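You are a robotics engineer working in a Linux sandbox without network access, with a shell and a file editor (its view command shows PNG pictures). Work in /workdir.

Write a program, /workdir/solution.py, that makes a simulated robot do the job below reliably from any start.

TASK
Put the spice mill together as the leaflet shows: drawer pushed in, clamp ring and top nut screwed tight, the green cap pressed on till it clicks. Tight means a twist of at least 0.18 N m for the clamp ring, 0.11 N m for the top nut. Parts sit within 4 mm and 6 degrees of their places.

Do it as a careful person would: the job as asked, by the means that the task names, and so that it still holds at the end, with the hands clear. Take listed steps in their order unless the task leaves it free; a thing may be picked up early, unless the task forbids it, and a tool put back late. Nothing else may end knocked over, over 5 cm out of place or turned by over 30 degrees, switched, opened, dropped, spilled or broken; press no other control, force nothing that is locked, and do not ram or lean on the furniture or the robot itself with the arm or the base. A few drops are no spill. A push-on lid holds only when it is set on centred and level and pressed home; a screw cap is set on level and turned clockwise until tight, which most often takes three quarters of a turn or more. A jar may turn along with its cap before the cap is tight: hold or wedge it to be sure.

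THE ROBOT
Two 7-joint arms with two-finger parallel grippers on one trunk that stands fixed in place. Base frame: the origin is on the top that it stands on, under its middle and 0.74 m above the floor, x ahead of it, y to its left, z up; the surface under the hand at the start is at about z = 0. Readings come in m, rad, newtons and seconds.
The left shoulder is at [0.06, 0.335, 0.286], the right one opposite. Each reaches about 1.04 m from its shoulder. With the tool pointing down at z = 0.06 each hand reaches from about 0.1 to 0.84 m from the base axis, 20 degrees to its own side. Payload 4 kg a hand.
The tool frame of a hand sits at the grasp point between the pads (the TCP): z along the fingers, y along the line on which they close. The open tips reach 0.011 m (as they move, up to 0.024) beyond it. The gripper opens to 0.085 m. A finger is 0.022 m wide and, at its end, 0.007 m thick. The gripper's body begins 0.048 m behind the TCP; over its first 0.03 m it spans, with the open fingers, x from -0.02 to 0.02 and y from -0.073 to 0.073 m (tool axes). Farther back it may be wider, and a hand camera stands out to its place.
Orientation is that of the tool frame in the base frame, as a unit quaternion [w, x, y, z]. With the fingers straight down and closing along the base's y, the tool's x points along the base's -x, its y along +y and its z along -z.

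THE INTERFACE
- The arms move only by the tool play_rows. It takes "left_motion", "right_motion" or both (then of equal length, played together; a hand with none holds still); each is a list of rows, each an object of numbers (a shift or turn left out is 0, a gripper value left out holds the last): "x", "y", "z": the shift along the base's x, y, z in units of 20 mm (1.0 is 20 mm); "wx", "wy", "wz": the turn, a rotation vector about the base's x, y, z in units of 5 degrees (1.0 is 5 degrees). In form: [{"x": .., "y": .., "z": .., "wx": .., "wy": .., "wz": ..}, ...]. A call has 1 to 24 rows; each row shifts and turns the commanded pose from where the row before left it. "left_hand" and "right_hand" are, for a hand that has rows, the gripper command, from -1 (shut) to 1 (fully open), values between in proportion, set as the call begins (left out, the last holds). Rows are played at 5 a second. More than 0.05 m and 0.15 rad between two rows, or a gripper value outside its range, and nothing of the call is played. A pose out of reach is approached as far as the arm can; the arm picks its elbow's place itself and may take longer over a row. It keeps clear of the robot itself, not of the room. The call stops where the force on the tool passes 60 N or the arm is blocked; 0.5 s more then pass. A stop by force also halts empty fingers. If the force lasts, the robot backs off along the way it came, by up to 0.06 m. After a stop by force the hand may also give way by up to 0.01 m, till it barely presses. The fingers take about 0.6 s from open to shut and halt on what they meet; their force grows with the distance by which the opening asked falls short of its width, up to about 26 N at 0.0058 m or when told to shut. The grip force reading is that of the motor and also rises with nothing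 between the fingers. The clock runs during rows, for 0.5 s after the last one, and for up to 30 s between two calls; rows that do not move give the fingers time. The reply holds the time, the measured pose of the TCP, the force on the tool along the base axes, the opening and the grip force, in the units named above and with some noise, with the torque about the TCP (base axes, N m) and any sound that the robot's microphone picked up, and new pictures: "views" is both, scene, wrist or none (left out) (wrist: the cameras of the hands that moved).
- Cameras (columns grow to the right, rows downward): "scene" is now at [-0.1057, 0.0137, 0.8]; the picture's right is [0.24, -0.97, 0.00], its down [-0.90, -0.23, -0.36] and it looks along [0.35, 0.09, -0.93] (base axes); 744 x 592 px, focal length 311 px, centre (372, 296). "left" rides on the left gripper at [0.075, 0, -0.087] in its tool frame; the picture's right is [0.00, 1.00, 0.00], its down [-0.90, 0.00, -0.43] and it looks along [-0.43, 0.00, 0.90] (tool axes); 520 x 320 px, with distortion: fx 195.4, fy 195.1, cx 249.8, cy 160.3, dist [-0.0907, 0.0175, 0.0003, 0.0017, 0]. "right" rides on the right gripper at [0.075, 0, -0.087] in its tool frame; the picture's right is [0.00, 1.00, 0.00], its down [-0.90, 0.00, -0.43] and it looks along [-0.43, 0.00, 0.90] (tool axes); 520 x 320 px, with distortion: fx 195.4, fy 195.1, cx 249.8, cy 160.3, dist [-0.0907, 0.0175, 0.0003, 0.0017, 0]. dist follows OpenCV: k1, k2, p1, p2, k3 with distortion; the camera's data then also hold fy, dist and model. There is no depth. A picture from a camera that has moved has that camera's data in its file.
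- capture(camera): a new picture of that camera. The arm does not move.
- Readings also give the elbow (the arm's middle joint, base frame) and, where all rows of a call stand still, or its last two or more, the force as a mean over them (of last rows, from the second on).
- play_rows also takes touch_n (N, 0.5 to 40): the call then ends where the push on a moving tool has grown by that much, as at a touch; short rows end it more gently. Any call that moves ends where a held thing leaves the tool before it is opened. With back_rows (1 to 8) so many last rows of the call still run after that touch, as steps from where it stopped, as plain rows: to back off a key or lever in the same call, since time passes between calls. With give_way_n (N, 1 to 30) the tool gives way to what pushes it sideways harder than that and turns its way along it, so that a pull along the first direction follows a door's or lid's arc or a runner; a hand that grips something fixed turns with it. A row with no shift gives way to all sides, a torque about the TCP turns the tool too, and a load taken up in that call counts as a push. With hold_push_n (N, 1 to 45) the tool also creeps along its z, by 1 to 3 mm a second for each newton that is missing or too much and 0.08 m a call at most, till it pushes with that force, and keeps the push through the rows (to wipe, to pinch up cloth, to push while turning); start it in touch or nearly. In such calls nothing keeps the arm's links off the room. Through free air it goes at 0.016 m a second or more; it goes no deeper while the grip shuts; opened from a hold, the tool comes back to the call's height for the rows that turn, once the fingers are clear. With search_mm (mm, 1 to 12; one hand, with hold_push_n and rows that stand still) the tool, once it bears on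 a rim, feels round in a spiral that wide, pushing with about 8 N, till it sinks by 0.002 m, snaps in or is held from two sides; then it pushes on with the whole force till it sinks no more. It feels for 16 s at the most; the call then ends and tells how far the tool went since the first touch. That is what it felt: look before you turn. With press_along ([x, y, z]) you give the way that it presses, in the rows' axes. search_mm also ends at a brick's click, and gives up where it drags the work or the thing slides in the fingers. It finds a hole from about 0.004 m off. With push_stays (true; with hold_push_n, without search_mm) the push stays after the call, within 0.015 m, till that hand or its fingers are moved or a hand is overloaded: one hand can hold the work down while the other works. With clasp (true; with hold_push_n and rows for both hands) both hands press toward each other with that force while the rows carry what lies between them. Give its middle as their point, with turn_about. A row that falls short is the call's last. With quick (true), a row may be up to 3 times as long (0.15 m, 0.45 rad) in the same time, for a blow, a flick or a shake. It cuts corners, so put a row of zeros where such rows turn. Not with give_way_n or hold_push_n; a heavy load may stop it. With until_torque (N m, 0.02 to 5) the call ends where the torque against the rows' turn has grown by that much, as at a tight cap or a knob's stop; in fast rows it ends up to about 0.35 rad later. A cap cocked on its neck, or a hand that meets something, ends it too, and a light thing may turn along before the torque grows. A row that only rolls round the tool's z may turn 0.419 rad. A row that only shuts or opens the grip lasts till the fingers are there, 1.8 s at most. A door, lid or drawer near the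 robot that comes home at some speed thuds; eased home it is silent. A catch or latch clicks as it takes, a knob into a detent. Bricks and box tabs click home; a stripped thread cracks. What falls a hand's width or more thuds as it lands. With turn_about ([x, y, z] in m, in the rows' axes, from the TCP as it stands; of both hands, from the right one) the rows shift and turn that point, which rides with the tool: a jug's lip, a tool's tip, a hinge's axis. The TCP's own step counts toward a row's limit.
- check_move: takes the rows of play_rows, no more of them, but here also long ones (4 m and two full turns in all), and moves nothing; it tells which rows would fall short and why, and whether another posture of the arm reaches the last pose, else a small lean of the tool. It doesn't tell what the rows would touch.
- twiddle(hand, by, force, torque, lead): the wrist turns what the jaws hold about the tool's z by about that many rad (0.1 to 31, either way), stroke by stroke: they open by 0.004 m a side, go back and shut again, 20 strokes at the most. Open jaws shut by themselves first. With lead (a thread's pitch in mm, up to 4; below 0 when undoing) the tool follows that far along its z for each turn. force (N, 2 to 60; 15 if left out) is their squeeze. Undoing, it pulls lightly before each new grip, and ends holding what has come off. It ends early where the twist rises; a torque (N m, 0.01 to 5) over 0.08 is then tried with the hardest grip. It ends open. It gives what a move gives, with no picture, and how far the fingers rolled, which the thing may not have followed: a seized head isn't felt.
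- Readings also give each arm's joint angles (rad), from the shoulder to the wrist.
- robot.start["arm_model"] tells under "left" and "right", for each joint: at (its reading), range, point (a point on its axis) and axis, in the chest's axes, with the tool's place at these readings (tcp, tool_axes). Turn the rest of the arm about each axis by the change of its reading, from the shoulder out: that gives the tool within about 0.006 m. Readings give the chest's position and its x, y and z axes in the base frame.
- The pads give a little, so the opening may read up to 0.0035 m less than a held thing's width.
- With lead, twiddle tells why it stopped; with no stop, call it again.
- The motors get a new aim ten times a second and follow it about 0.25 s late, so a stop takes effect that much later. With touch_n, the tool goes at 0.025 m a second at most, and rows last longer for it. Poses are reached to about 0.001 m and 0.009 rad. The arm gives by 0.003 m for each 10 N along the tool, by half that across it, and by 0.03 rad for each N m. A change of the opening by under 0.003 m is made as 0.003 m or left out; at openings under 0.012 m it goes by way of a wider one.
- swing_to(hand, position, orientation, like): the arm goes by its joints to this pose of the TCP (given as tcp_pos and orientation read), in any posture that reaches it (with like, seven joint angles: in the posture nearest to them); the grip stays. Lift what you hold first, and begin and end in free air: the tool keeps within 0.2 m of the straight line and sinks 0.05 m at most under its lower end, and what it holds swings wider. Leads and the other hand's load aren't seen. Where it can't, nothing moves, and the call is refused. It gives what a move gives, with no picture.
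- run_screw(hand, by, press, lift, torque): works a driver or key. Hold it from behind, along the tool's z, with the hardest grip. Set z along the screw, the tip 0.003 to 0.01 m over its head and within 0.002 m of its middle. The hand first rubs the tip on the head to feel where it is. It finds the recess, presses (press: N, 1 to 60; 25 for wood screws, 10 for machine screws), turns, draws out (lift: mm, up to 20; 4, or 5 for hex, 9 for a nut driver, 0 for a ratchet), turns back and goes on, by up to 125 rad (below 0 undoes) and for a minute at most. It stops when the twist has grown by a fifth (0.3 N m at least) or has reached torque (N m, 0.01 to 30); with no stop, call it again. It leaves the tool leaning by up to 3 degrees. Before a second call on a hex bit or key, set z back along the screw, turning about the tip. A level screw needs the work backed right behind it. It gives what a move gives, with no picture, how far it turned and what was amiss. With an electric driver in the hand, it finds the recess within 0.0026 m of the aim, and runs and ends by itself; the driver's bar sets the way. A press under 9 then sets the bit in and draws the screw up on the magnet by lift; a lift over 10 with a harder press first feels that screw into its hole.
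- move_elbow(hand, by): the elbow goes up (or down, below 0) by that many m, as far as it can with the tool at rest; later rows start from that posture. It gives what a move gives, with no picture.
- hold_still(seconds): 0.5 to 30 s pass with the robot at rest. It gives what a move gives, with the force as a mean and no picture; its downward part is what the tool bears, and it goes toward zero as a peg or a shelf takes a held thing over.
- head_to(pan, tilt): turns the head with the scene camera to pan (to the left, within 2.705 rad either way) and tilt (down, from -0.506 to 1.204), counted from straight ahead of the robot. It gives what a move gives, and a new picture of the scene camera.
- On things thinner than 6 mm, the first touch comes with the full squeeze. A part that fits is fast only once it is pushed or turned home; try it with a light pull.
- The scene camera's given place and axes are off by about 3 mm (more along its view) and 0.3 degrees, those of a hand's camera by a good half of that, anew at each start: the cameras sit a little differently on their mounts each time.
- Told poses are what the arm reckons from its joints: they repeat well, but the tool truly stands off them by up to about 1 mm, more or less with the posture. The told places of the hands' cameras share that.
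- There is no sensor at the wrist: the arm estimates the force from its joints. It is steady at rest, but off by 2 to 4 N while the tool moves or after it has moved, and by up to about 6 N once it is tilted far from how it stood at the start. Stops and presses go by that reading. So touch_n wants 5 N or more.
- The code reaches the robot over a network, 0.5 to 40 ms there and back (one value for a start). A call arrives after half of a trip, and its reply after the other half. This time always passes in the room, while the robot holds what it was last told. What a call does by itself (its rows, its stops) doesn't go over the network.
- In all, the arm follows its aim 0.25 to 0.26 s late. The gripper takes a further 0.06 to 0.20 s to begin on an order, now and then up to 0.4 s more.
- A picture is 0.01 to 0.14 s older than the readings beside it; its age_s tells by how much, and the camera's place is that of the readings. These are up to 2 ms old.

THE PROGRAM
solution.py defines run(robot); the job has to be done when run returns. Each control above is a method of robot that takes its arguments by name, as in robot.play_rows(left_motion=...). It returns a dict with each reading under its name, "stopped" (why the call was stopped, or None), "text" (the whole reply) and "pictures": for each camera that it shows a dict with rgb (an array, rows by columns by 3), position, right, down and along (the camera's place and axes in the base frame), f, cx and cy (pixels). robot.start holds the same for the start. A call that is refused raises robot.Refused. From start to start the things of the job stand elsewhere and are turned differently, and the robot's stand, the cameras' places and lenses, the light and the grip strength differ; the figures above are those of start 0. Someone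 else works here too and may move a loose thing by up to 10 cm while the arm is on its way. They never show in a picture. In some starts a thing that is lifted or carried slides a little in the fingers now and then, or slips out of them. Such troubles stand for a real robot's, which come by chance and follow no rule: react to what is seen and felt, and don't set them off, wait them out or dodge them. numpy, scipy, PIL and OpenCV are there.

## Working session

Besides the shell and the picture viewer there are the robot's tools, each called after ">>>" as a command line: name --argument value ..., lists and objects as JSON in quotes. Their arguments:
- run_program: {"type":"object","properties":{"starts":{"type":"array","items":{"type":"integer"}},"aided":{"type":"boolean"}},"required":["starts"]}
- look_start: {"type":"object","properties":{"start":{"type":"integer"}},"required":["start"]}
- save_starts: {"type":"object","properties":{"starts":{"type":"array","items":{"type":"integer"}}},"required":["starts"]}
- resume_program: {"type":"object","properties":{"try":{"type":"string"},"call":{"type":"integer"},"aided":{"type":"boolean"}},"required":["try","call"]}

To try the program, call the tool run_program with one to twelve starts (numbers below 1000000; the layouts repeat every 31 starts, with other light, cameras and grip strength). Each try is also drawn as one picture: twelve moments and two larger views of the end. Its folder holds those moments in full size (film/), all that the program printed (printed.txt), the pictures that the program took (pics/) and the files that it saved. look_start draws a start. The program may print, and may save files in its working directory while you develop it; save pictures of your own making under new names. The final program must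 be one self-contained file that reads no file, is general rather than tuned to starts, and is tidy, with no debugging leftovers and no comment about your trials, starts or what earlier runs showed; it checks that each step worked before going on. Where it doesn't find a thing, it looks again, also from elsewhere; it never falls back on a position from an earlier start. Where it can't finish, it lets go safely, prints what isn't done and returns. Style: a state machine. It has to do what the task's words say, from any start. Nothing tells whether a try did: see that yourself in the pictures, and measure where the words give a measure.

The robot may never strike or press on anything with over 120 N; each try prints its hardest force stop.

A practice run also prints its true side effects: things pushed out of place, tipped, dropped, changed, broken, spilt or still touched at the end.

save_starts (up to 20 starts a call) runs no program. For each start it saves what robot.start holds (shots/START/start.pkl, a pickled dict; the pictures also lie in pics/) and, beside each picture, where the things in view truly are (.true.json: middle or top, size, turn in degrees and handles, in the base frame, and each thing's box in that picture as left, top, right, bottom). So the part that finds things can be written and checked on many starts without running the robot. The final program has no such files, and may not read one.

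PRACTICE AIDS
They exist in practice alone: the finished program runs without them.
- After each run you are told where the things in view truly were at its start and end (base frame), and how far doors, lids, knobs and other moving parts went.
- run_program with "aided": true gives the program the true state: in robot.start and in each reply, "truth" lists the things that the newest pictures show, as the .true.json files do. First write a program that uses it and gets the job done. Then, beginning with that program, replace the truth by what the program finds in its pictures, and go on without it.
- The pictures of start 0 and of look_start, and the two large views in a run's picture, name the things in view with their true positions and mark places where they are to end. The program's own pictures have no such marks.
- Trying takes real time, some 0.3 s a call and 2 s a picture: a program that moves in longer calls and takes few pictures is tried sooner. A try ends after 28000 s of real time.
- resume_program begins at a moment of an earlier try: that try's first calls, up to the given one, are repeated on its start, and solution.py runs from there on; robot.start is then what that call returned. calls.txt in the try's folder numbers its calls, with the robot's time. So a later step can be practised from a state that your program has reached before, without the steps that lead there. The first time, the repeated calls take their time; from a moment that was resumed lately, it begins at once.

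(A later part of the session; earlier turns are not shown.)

View /workdir/runs/036_start126/film.png

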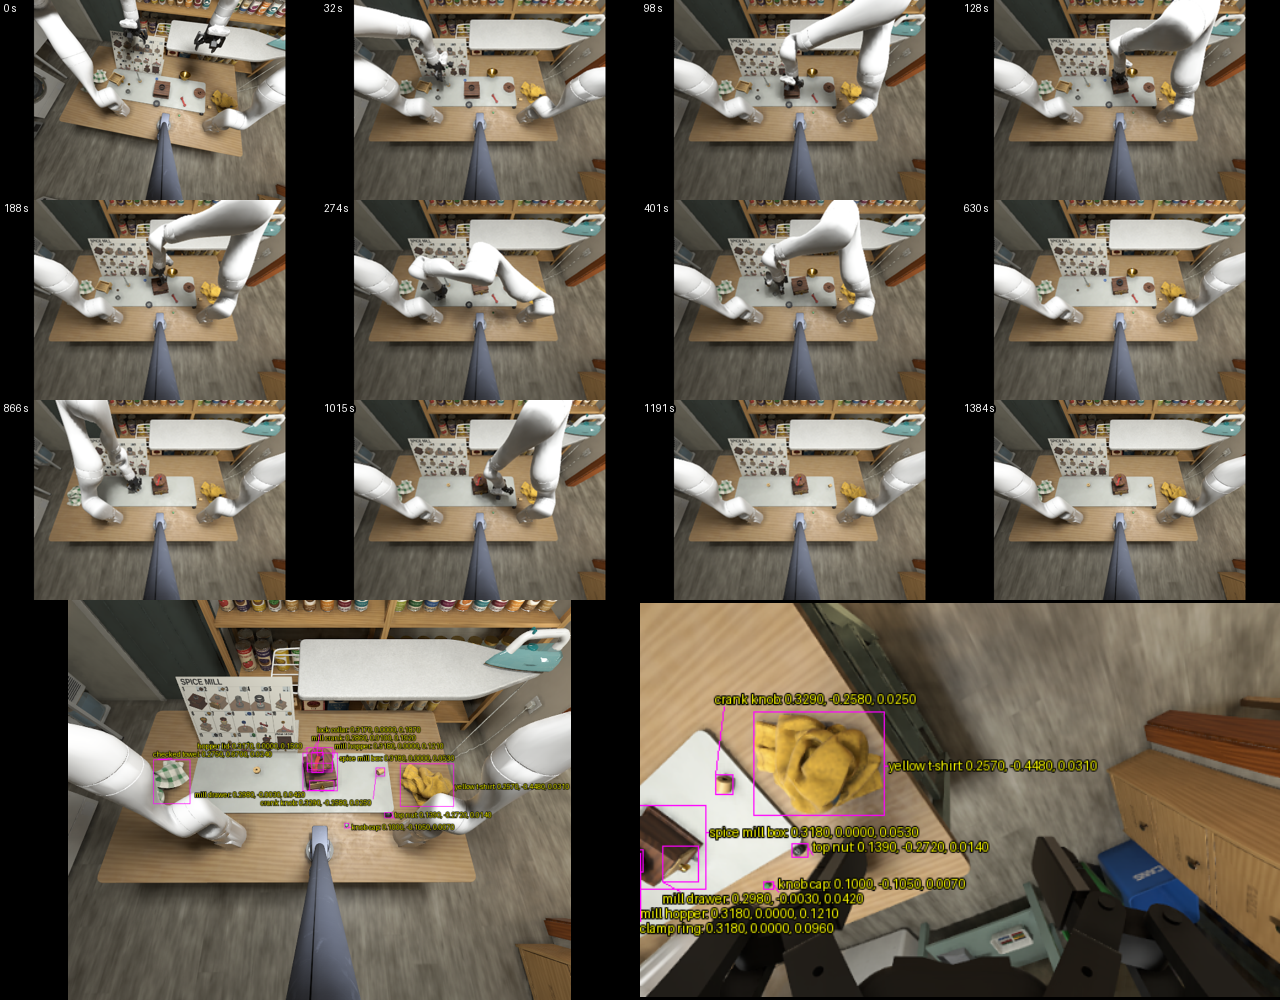

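```bash
cd /workdir && grep -v "mill True\|seated lid True" runs/036_start133/log.txt | cut -c1-200 | head -260
```

```text
STATE SURVEY call 0 t 0.0 real 0
     box at [347 162  53] tilt 0/0 err [ 1.8 -0.7 -0.1] yaw 90.2
     drawer at [331 485  32] tilt 0/0 err [ 1.   0.8 -0. ] yaw 1.7
     burr ring at [287 349  23] tilt 0/0 err [ 2.6 -1.  -0. ]
     clamp ring at [174 129  15] tilt 15/14 err [-1.4  0.6  0.5]
     spindle at [392 270  77] tilt 0/0 err [ 2.1 -0.2 -0.5]
     hopper at [475 -98  35] tilt 0/0 err [0.6 0.4 0.1]
     lid at [ 365 -247   24] tilt 0/0 err [-0.4  0.7  0.1]
     thrust washer at [449 350  16] tilt 0/0 err [ 1.5 -0.9 -0.1]
     crank at [ 179 -202   34] tilt 13/12 err [-1.6  0.5  3.2] yaw -0.2
     lock collar at [366 336  16] tilt 0/0 err [ 2.  -1.2 -0. ]
     top nut at [ 250 -113   21] tilt 0/0 err [-0.9  0.8 -0.4]
     knob at [ 167 -163   13] tilt 0/0 err [-1.8  0.3  0. ]
     cap at [ 263 -264   19] tilt 0/0 err [-1.1  0.5 -0.4]
STATE BOX call 28 t 55.1 real 142
  #32 t90 inspect box at [345 164  53] tilt 0/0 err [-0.5  0.5  0.1] yaw 90.3 q 0.36(t0,b-120,L178) 0.37(t0,b-94,L277)
  #37 t100 front at [345 164  53] tilt 0/0 err [-0.5  0.5  0.1] yaw 0.3
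  #42 t117 close_on box left pitch 0 open 59 now 44.4 True
  #47 t127 set_down box [331.  40.  53.] tilt 0
  #55 t147 calib left [-0.3  2.1 -2.7] at [329  39  53] tilt 0/0 err [ 0.1 -0.4 -0. ] yaw 0.4
  #64 t173 calib right [-1.2  0.3  2.5] at [329  39  53] tilt 0/0 err [-0.  -0.4 -0. ] yaw 0.3
STATE DRAWER call 64 t 173.4 real 344
  #70 t192 inspect drawer at [329 484  32] tilt 0/0 err [-0.8  0.3  0. ] yaw 0.5 q 0.31(t0,b83,L268) 0.30(t0,b-18,L223)
  #74 t209 close_on drawer left pitch 0 open 20 now 6.9 True
  #75 t210 hold drawer True seen [0.8] change [ 0.4 -0.1 -0. ] [0.6 0.  0.3] ['0.58/406'] at [329 485  32] tilt 0/0 err [-0.1 -0.3 -0.9] yaw 0.3
  #79 t219 slide drawer kept [0.1 0.2 0.4] [ 0.7 -0.1  0.3] ['0.59/408'] at [200   7 112] tilt 0/1 err [ 0.2  0.6 -0.1] yaw -0.5
  #81 t221 slide drawer kept [ 0.2 -0.   0.4] [0.1 0.  0. ] ['0.60/405'] at [201   8  45] tilt 0/1 err [-0.2  0.6 -0.9] yaw -0.5
STATE PUSH_DRAWER call 86 t 229.4 real 472
  #89 t233 seated drawer True ['0.62/242'] at [281  27  42] tilt 0/0 err [ 0.7 -0.7  0.2] yaw 0.3
  #98 t245 seated drawer True ['0.60/140'] at [311  35  42] tilt 0/0 err [2.1 0.2 0.2] yaw 0.3
STATE BURR_RING call 98 t 245.1 real 512
  #102 t251 inspect burr ring at [284 350  23] tilt 0/0 err [-0.  -0.1 -0. ] q 0.39(t0,b9,L77) 0.25(t0,b-172,L163)
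  #106 t264 close_on burr ring left pitch -15 open 50 now 34.7 True
  #111 t274 set_down burr ring [303. 220.  23.] tilt 0
  #115 t280 inspect burr ring at [303 220  23] tilt 0/0 err [ 0.2 -0.5  0. ] q 0.36(t0,b178,L90) 0.38(t0,b155,L245)
  #121 t302 close_on burr ring right pitch 0 open 50 now 34.7 True
  #122 t303 hold burr ring True seen [0.1] change [ 0.1 -0.  -0. ] [ 0. -0.  0.] ['0.63/129'] at [304 221  23] tilt 0/0 err [-0.1 -0.5  0.1]
  #123 said: stopped in row 3 (right hand): the held thing left the tool; the commanded pose is now the measured one
  RAISE stopped in row 3 (right hand): the held thing left the tool; the commanded pose is now the measured one
MISHAP in BURR_RING call 123
STATE RECOVER call 123 t 304.7 real 611
     burr ring at [301 220  23] tilt 0/0 err [ 0.5  0.2 -0. ]
     clamp ring at [174 128  13] tilt 15/14 err [-0.6 -0.4 -1. ]
     spindle at [390 270  77] tilt 0/0 err [-0.1 -0.3 -0.5]
     hopper at [474 -98  35] tilt 0/0 err [-0.3 -0.3 -0.1]
     lid at [ 365 -248   24] tilt 0/0 err [-0.2 -0.1 -0.1]
     thrust washer at [449 350  16] tilt 0/0 err [ 0.7 -0.5 -0. ]
     crank at [ 180 -204   31] tilt 12/12 err [-1.3 -0.9  0.2] yaw -0.2
     lock collar at [365 336  16] tilt 0/0 err [ 0.7 -0.8  0. ]
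     top nut at [ 251 -114   20] tilt 0/0 err [ 0.1 -0.2 -0.6]
     knob at [ 169 -163   13] tilt 0/0 err [-0.2 -0.5 -0.1]
     cap at [ 264 -265   19] tilt 0/0 err [-0.4 -0.5 -0.5]
STATE BURR_RING call 150 t 355.1 real 723
  #152 t383 inspect burr ring at [302 219  23] tilt 0/0 err [ 0.6 -0.5 -0. ] q 0.53(t0,b70,L113)
  #156 t389 close_on burr ring right pitch 0 open 50 now 35.2 True
  #157 t390 hold burr ring True seen [0.4] change [0.2 0.  0. ] [0. 0. 0.] ['0.63/183'] at [302 220  23] tilt 0/0 err [ 0.8 -0.3 -0. ]
  #160 t395 slide burr ring kept [-0.  -0.   0.2] [ 0.  0. -0.] ['0.60/185'] at [311  10 135] tilt 0/0 err [-0.6 -0.2 -0.1]
  #163 t400 feel_in True [ 0.4 -0.3 -0.4] F [-0.1 -0.1  3.1]
  #168 t404 seated burr ring True ['0.63/123'] at [328  38  89] tilt 0/0 err [-1.2 -1.5  0. ]
STATE CLAMP_RING call 168 t 404.6 real 809
  #172 t418 inspect clamp ring at [175 127  14] tilt 14/14 err [-0.2 -0.6 -0.2] q 0.38(t12,b-177,L15) 0.36(t14,b177,L106)
  #175 t444 close_on clamp ring right pitch -15 open 68 now 53.1 True
  #180 t453 set_down clamp ring [160. -59.   8.] tilt 0
  #185 t465 inspect clamp ring at [161 -59   8] tilt 0/0 err [-0.4 -0.3  0. ] q 0.31(t0,b29,L59) 0.37(t0,b42,L144)
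  #188 t473 close_on clamp ring right pitch 0 open 68 now 54.1 True
  #189 t474 hold clamp ring True seen [-0.3] change [-0.1  0.1  0. ] [-0.  0.  0.] ['0.51/270'] at [161 -60   8] tilt 0/0 err [ 0.5 -0.5  0. ]
  #193 t481 slide clamp ring kept [-0.   0.   0.2] [0. 0. 0.] ['0.47/270'] at [311   8 138] tilt 0/0 err [ 0.1 -0.6  0.1]
  #196 t486 feel_in True [-0.1  0.1 -0.3] F [0.9 0.3 0.7]
STATE TIGHTEN_CLAMP_RING call 196 t 486.5 real 969
  #199 t496 brace left [-89.6 -45.6  62.9] [-0.2 -0.9 -0.3] F [-0.2  2.4 -0.7]
  #200 said: fingers rolled: 9.006 | strokes: 4
  #202 said: fingers rolled: 9.006 | strokes: 4
  #204 said: fingers rolled: 0.716 | strokes: 2 | stopped: the twist at the wrist rose to the torque asked for
  #206 said: fingers rolled: 0.017 | strokes: 2 | stopped: the twist at the wrist rose to the torque asked for
  #215 t617 seated clamp ring True ['0.56/148'] at [329  38  96] tilt 0/0 err [-0.4 -0.8 -0.1]
STATE SPINDLE call 215 t 617.2 real 1412
  #221 t633 inspect spindle at [390 270  77] tilt 0/0 err [ 0.  -0.3 -0.5] q 0.24(t3,b-68,L44) 0.29(t0,b-144,L90)
  #224 t646 close_on spindle left pitch 0 open 25 now 10.8 True
  #225 t646 hold spindle True seen [-2.] change [-0.8  0.   0. ] [ 0. -0. -0.] ['0.49/181'] at [390 270  77] tilt 0/0 err [-0.3  0.1 -0.5]
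  #228 t651 slide spindle kept [-0.   0.  -0.2] [ 0. -0. -0.] ['0.61/182'] at [303  64 197] tilt 0/0 err [0.3 0.3 1.8]
  #232 t660 feel_in True [-0.4  0.2  1.6] F [2.4 1.1 0.7]
  #237 t665 seated spindle True ['0.62/138'] at [329  40 132] tilt 0/0 err [-0.4  0.7 -0.4]
STATE HOPPER call 237 t 665.9 real 1509
  #241 t673 inspect hopper at [474 -99  35] tilt 0/0 err [-0.  -0.7 -0. ] q 0.43(t0,b86,L241) 0.52(t0,b114,L594)
  #244 t681 close_on hopper left pitch 0 open 17 now 3.9 True
  #245 t681 hold hopper True seen [0.] change [0.  0.2 0.1] [0.3 0.  0. ] ['0.53/357'] at [474 -99  35] tilt 0/0 err [ 0.8 -0.6 -0.1]
  #246 said: stopped in row 3 (left hand): the held thing left the tool; the commanded pose is now the measured one
  RAISE stopped in row 3 (left hand): the held thing left the tool; the commanded pose is now the measured one
MISHAP in HOPPER call 246
STATE RECOVER call 246 t 683.1 real 1541
     hopper at [467 -96  35] tilt 0/0 err [-0.4  0.2 -0. ]
     lid at [ 365 -248   24] tilt 0/0 err [-0.2 -0.1 -0. ]
     thrust washer at [449 350  16] tilt 0/0 err [ 0.9 -0.6  0. ]
     crank at [ 180 -204   31] tilt 12/12 err [-1.5 -0.8  0.4] yaw -0.4
     lock collar at [365 336  16] tilt 0/0 err [ 0.8 -1.3  0. ]
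     top nut at [ 251 -114   20] tilt 0/0 err [ 0.  -0.3 -0.6]
     knob at [ 169 -163   13] tilt 0/0 err [-0.3 -0.4 -0. ]
     cap at [ 264 -264   18] tilt 0/0 err [-0.2 -0.4 -0.5]
STATE HOPPER call 275 t 740.2 real 1658
  #279 t761 inspect hopper at [467 -96  35] tilt 0/0 err [-0.  -0.2 -0.1] q 0.44(t0,b-66,L193) 0.42(t0,b77,L418)
  #284 t775 close_on hopper right pitch 0 open 17 now 3.9 True
  #285 t775 hold hopper True seen [-0.6] change [-0.1  0.1  0. ] [0.1 0.  0. ] ['0.36/356'] at [466 -97  35] tilt 0/0 err [ 0.4 -0.6 -0.1]
  #288 t781 slide hopper change [-0.3  1.4  1.3] [-2.   0.3  0. ] ['0.78/359'] at [305  13 254] tilt 2/2 err [ 0.5 -0.4 -0.9]
  #294 t801 feel_in True [-0.   1.5 -0. ] F [ 0.2  0.3 -0.4]
  #299 t806 seated hopper True ['0.58/363'] at [329  39 121] tilt 0/0 err [ 0.3 -0.2  0. ]
STATE LID call 299 t 806.6 real 1826
  #304 t815 inspect lid at [ 365 -249   24] tilt 0/0 err [-0.3 -0.8 -0. ] q 0.34(t0,b140,L163) 0.43(t0,b135,L335)
  #307 t820 close_on lid right pitch 0 open 42 now 28.1 True
  #308 t821 hold lid True seen [-0.2] change [-0.1  0.   0.1] [0. 0. 0.] ['0.64/221'] at [ 364 -249   24] tilt 0/0 err [ 0.4 -0.9 -0.1]
  #311 t825 slide lid kept [0.  0.  0.5] [0. 0. 0.] ['0.78/221'] at [311   8 240] tilt 0/0 err [ 0.1 -0.9  0.3]
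  #315 t838 feel_in True [ 0.3 -0.3 -0.2] F [ 1.2 -0.1  2.5]
STATE THRUST_WASHER call 320 t 842.6 real 1913
  #323 t852 inspect thrust washer at [449 351  16] tilt 0/0 err [ 0.6 -0.4 -0. ] q 0.65(t0,b148,L37)
  #328 t862 close_on thrust washer left pitch 0 open 38 now 23.9 True
  #329 t863 hold thrust washer True seen [-0.9] change [-0.5  0.   0. ] [-0.  0.  0.] ['0.62/70'] at [449 350  16] tilt 0/1 err [ 0.7 -1.  -1.1]
  #333 t871 slide thrust washer kept [-0.   0.  -0.5] [-0. -0.  0.] ['0.65/70'] at [304  64 232] tilt 0/0 err [ 0.1  0.2 -1.4]
  #337 t881 feel_in True [ 0.6 -0.2 -1.5] F [0.4 1.8 1.8]
  #342 t885 seated thrust washer True ['0.55/59'] at [329  39 166] tilt 0/0 err [-0.5  0.8  0. ]
STATE CRANK call 342 t 885.6 real 2005
  #346 t893 inspect crank at [ 181 -204   32] tilt 11/12 err [-0.4 -0.7  1.1] yaw -0.7 q 0.43(t10,b177,L43) 0.40(t11,b-179,L66)
  #350 t908 close_on crank left pitch -15 open 21 now 6.9 True
  #355 t918 set_down crank [263. 260.  35.] tilt 0
  #360 t927 inspect crank at [262 259  35] tilt 0/0 err [-0.3 -0.6 -0.2] yaw 0.2 q 0.42(t0,b-53,L24) 0.49(t0,b12,L69)
  #365 t945 close_on crank right pitch 0 open 36 now 22.3 True
  #366 t946 hold crank True seen [-0.2] change [-0.1 -0.  -0. ] [ 0.  -0.  -0.2] ['0.58/274'] at [262 259  35] tilt 0/0 err [-0.5 -0.7 -0.1] yaw 0.2
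  #368 said: stopped in row 4 (right hand): the held thing left the tool; the commanded pose is now the measured one
  RAISE stopped in row 4 (right hand): the held thing left the tool; the commanded pose is now the measured one
MISHAP in CRANK call 368
STATE RECOVER call 368 t 949.1 real 2160
     crank at [239 243  35] tilt 0/0 err [-0.5 -0.8 -0.2] yaw 0.3
     lock collar at [365 336  16] tilt 0/0 err [ 0.6 -0.7  0. ]
     top nut at [ 251 -114   20] tilt 0/0 err [-0.1 -0.2 -0.5]
     knob at [ 169 -163   13] tilt 0/0 err [-0.3 -0.2 -0. ]
     cap at [ 264 -264   18] tilt 0/0 err [-0.4 -0.3 -0.5]
STATE CRANK call 397 t 1007.2 real 2302
  #401 t1024 inspect crank at [239 243  35] tilt 0/0 err [-0.9 -1.4 -0.2] yaw 0.2 q 0.38(t0,b102,L23) 0.44(t0,b51,L50)
  #405 t1033 close_on crank right pitch 0 open 36 now 22.3 True
  #406 t1034 hold crank True seen [-0.2] change [-0.1 -0.  -0. ] [-0. -0. -0.] ['0.57/274'] at [239 243  35] tilt 0/0 err [-1.1 -1.2 -0.2] yaw 0.2
  #409 t1039 slide crank kept [ 0.1 -0.1 -0.8] [-0.1 -0.1 -0. ] ['0.76/275'] at [324  36 250] tilt 0/0 err [-0.6 -1.5  0.1] yaw 0.1
  #413 t1049 peck True at 11.9 x 1 [-0.3 -0.5]
  #414 t1051 feel_in True [-0.1 -0.4  0.8] F [ 0.8 -0.3  1.2]
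  #419 t1057 seated crank True ['0.56/258'] at [328  71 193] tilt 0/1 err [-0.3 -2.2 -0.2] yaw -0.2
STATE LOCK_COLLAR call 419 t 1057.1 real 2434
  #424 t1070 inspect lock collar at [364 336  16] tilt 0/0 err [ 0.4 -0.6  0. ] q 0.48(t0,b97,L26) 0.55(t0,b169,L81)
  #429 t1080 close_on lock collar left pitch 0 open 34 now 20.0 True
  #430 t1080 hold lock collar True seen [0.] change [ 0.   0.1 -0. ] [0. 0. 0.] ['0.54/47'] at [364 336  16] tilt 0/0 err [ 0.2 -0.6  0.1]
  #434 t1089 seated crank True ['0.80/240'] at [328  72 193] tilt 0/1 err [-0.4 -1.2 -0.2] yaw -0.6
  #434 t1089 slide lock collar kept [-0. -0. -0.] [-0.  0. -0.] ['0.71/47'] at [305  64 233] tilt 0/0 err [-0.1  0.3 -0.1]
  #438 t1096 peck True at 14.2 x 1 [-0.7 -0. ]
  #439 t1099 feel_in True [-0.5  0.4 -0. ] F [ 0.6  1.3 -0.3]
  #444 t1104 seated lock collar True ['0.49/47'] at [328  39 187] tilt 0/3 err [ 0.3 -1.   0.1]
STATE TOP_NUT call 444 t 1104.3 real 2547
  #446 t1107 inspect top nut at [ 251 -114   20] tilt 0/0 err [-0.  -0.3 -0.5] q 0.68(t0,b-56,L120)
  #450 t1117 close_on top nut left pitch 0 open 42 now 27.6 True
  #451 t1118 hold top nut True seen [-0.5] change [-0.2  0.1 -0. ] [0. 0. 0.] ['0.52/80'] at [ 251 -114   20] tilt 0/0 err [ 0.2 -0.3 -0.5]
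  #454 t1124 seated crank True ['0.67/223'] at [330  72 193] tilt 0/3 err [-0.1 -1.5  0.9] yaw -0.8
  #454 t1124 slide top nut kept [ 0.   0.1 -0.6] [0. 0. 0.] ['0.66/80'] at [304  64 241] tilt 0/0 err [-0.2 -0.4  0.4]
  #457 t1130 feel_in True [ 0.8  0.3 -0.8] F [1.1 1.4 0.7]
STATE TIGHTEN_TOP_NUT call 457 t 1130.5 real 2601
  #458 t1131 seated crank True ['0.75/51'] at [297  44 193] tilt 0/3 err [-33.8 -27.   -0.1] yaw 84.8
  #461 t1145 brace right [ 74.    1.7 168.9] [-0.3  0.9 -0.3] F [ 2.4 -2.6  3.3]
  #462 said: fingers rolled: 9.006 | strokes: 4
  #464 said: fingers rolled: 9.006 | strokes: 4
  #466 said: fingers rolled: 9.006 | strokes: 5
  #468 said: fingers rolled: 9.006 | strokes: 5
  #470 said: fingers rolled: 2.688 | strokes: 4 | stopped: the twist at the wrist rose to the torque asked for
  #472 said: fingers rolled: 0.052 | strokes: 2 | stopped: the twist at the wrist rose to the torque asked for
  #481 t1374 seated top nut True ['0.86/64'] at [329  38 200] tilt 0/0 err [ 0.4 -0.4  0.6]
STATE KNOB call 481 t 1374.6 real 3787
  #485 t1380 inspect knob at [ 169 -163   13] tilt 0/0 err [ 0.3 -0.2 -0. ] q 0.38(t0,b-101,L33) 0.46(t0,b-82,L129)
  #488 t1386 close_on knob left pitch 0 open 40 now 25.3 True
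  #489 t1387 hold knob True seen [-0.7] change [-0.4  0.1 -0. ] [ 0.  0. -0.] ['0.68/55'] at [ 170 -163   13] tilt 0/1 err [0.7 0.2 0.1]
  #492 t1394 seated crank True ['0.75/45'] at [350   9 193] tilt 0/0 err [ 2.1 -3.  -1.1] yaw 1.7
  #492 t1394 slide knob kept [-0.   0.1  0.5] [ 0. -0.  0.] ['0.77/55'] at [233  57 260] tilt 0/1 err [-0.6  0.5 -0. ]
  #494 t1397 seated crank True ['0.58/153'] at [347  13 193] tilt 0/0 err [-0.6  0.6 -1.1] yaw 0.2
  #494 t1397 slide knob kept [-0.   0.1  0.3] [ 0. -0. -0.] ['0.76/54'] at [336  -6 261] tilt 0/0 err [-1.1 -0.2 -0.4]
  #498 t1407 feel_in True [1.6 0.4 0.4] F [ 1.   0.8 -0.6]
  #503 t1413 seated knob True ['0.67/66'] at [368 -14 194] tilt 0/1 err [-0.1 -0.7  0.2]
STATE CAP call 503 t 1413.2 real 3920
  #507 t1420 inspect cap at [ 264 -264   19] tilt 0/0 err [-0.2 -0.4 -0.5] q 0.65(t0,b-75,L23) 0.67(t0,b-98,L84)
  #512 t1431 close_on cap left pitch 0 open 30 now 15.6 True
  #513 t1432 hold cap True seen [-1.3] change [-0.4  0.1 -0. ] [ 0.  0. -0.] ['0.44/40'] at [ 264 -264   19] tilt 0/0 err [ 0.2 -0.3 -0.4]
  #515 said: heard: thud | stopped in row 24 (left hand): the held thing left the tool; the commanded pose is now the measured one
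  RAISE stopped in row 24 (left hand): the held thing left the tool; the commanded pose is now the measured one
MISHAP in CAP call 515
STATE RECOVER call 515 t 1439.0 real 3987
     cap at [293 -74  19] tilt 0/90 err [-0.9  0.2 -1.5]
STATE CAP call 542 t 1493.2 real 4109
  #547 t1502 inspect cap at [294 -74  20] tilt 90/90 err [-0.2  0.2  0.5] q 0.38(t90,b-3,L13) 0.41(t90,b-2,L38)
  #551 t1513 close_on cap right pitch 90 open 23 now 15.6 True
  #557 t1524 set_down cap [ 399. -141.   21.] tilt 30
  #562 t1532 inspect cap at [ 398 -145   18] tilt 0/0 err [-0.  -0.6 -0.5] q 0.71(t0,b-145,L26) 0.69(t0,b-85,L77)
  #565 t1538 close_on cap right pitch 0 open 30 now 16.1 True
  #566 t1539 hold cap True seen [-1.3] change [-0.8  0.   0. ] [-0. -0.  0.] ['0.60/57'] at [ 398 -145   19] tilt 0/0 err [-0.4 -1.4 -0.4]
  #569 t1543 seated crank True ['0.48/194'] at [349  10 193] tilt 0/1 err [-1.1 -0.9 -0.1] yaw 0.9
  #569 t1543 slide cap kept [-0.  -0.  -0.6] [-0.  0.  0.] ['0.68/57'] at [383 -42 254] tilt 0/0 err [ 0.9 -0.9 -0.6]
  #572 t1549 feel_in True [-0.8  0.7 -1. ] F [0.1 0.  0.9]
  #573 said: heard: snap | stopped in row 11 (right hand): the force on the tool changed by as much as was asked; the commanded pose now lies on the row's line, as far along as the tool got
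  #579 t1558 seated cap True ['0.77/45'] at [368 -14 215] tilt 0/2 err [ 0.5 -0.4  0.8]
STATE TURN_CRANK call 579 t 1558.2 real 4280
  #581 t1560 seated crank True ['0.64/112'] at [349  10 193] tilt 0/2 err [-0.7 -0.6 -0. ] yaw 0.8
  #589 t1571 seated crank True ['0.69/121'] at [337   5 193] tilt 0/2 err [0.3 0.3 0. ] yaw -0.9
STATE CHECK call 589 t 1571.6 real 4322
  #591 t1575 seated drawer True ['0.54/141'] at [310  34  42] tilt 0/0 err [ 1.  -0.9  0.2] yaw -1.3
END DONE [] t 1580.4 real 4338
```

```bash
cd /workdir && cat rv.py; cat tp2.py; ls runs/036_start126/mark*; ls worlds
```

```text
"""offline replay of a kept view: w,v,hand = replay(run, n)"""
import glob,pickle,json,sys,time,os
from PIL import Image
_d=open('/workdir/dbg.py').read().replace("open('log.txt', 'a')","open('/dev/stdout', 'a')")
exec(compile(''.join(open(f).read() for f in sorted(glob.glob('/workdir/src/[a-y]_*.py')))+_d,'all.py','exec'))
from vis0 import tile,load
_s=open('/workdir/dev.py').read(); exec(_s[_s.index('def overlay'):])
class Fake:
    Refused=KeyError
    def __init__(s): s.start=load('/workdir/shots/0/start.pkl')
def rundir(r): return glob.glob('/workdir/runs/%s*'%r)[0]
def world(d):
    for h in d["hands"].values(): pass
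    f=Fake(); f.start['arm_model']=d['arm_model']; s=Spy(f); s.T=d['T']; s.n=d['n']; w=Dev(s); revive(w,d); return w
def replay(r,n):
    v=kept('%s/v%03d'%(rundir(r),n)); w=world(v.d['world']); return w,v,getattr(w.rig,v.d['hand'])
def marked(r,n): return world(load(glob.glob('%s/mark_%03d_*'%(rundir(r),n))[0]))
def views(r): return sorted(int(f[-7:-4]) for f in glob.glob(rundir(r)+'/v*.pkl'))
from t import *
def plan(w,s):
    W=w.world; P=w.planner; o=[]; t0=time.time()
    for h in w.rig.hands: h.pose=h.aim=h.rest
    t=w.s.truth('box'); W.box.pose=W.box.pose@Pose(R=about(EZ,90*round(wrap(t['yaw']-W.box.pose.yaw)/90)))
    site,bl=P.site(); W.reserved=[(MILL_ROOM,site),(DRAWER_ROOM,site)]
    for p in bl:
        g,goal=P.choose(p,p.handles,PITCHES,P.stagings(p)); o.append('clear %s %s'%(p.name,g and g.pitch))
        if g: p.pose=goal
    if site is not W.box.pose:
        g,goal=P.choose(W.box,W.box.handles,PITCHES,lambda g:[(0,site)]); o.append('box %s'%(g and g.pitch)); W.box.pose=site
    W.box.fitted=True
    for n,p in list(W.parts.items())[1:]:
        if p.pose is None: o.append(n+' ?'); p.pose=W.seat(p); p.fitted=True; continue
        c=chain(W,P,p)
        if c: o.append(n[:6]+':'+' '.join(c))
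        g=P.choose(p,p.fitting_handles,[0],(lambda g:[(0,W.seat(p)@Pose([0,-DRAWER_OUT,0]))]) if n=='drawer' else None)[0]
        if not g: o.append(n+' NOFIT')
        p.pose=W.seat(p); p.fitted=True
        if n=='drawer': W.reserved=W.reserved[:1]
        if n=='spindle': W.in_holder=None
        if n in('clamp ring','top nut') and g:
            st=[P.stop(h,p) is not None for h in (w.rig.other(g.hand),g.hand)]
            if not all(st): o.append('NOBRACE %s %s %s'%(n,g.hand.name,st))
    print(s,np.round(site.p*1e3),round(site.yaw),', '.join(o),'%.0fs'%(time.time()-t0),flush=True)
for s in eval(sys.argv[1]): plan(world(load('worlds/%d.pkl'%s)) if os.path.exists('worlds/%d.pkl'%s) else layout(s),s)
runs/036_start126/mark_000_SURVEY.pkl
runs/036_start126/mark_029_BOX.pkl
runs/036_start126/mark_069_DRAWER.pkl
runs/036_start126/mark_090_PUSH_DRAWER.pkl
runs/036_start126/mark_104_BURR_RING.pkl
runs/036_start126/mark_119_RECOVER.pkl
runs/036_start126/mark_147_BURR_RING.pkl
runs/036_start126/mark_165_CLAMP_RING.pkl
runs/036_start126/mark_179_TIGHTEN_CLAMP_RING.pkl
runs/036_start126/mark_198_SPINDLE.pkl
runs/036_start126/mark_220_HOPPER.pkl
runs/036_start126/mark_252_LID.pkl
runs/036_start126/mark_272_THRUST_WASHER.pkl
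runs/036_start126/mark_290_CRANK.pkl
runs/036_start126/mark_312_LOCK_COLLAR.pkl
runs/036_start126/mark_397_TOP_NUT.pkl
runs/036_start126/mark_421_RECOVER.pkl
runs/036_start126/mark_446_TOP_NUT.pkl
runs/036_start126/mark_450_RECOVER.pkl
runs/036_start126/mark_477_TOP_NUT.pkl
runs/036_start126/mark_481_RECOVER.pkl
runs/036_start126/mark_508_TOP_NUT.pkl
runs/036_start126/mark_512_RECOVER.pkl
runs/036_start126/mark_538_TOP_NUT.pkl
0.pkl
1.pkl
13.pkl
2.pkl
31.pkl
33.pkl
35.pkl
36.pkl
40.pkl
43.pkl
44.pkl
45.pkl
5.pkl
7.pkl
```

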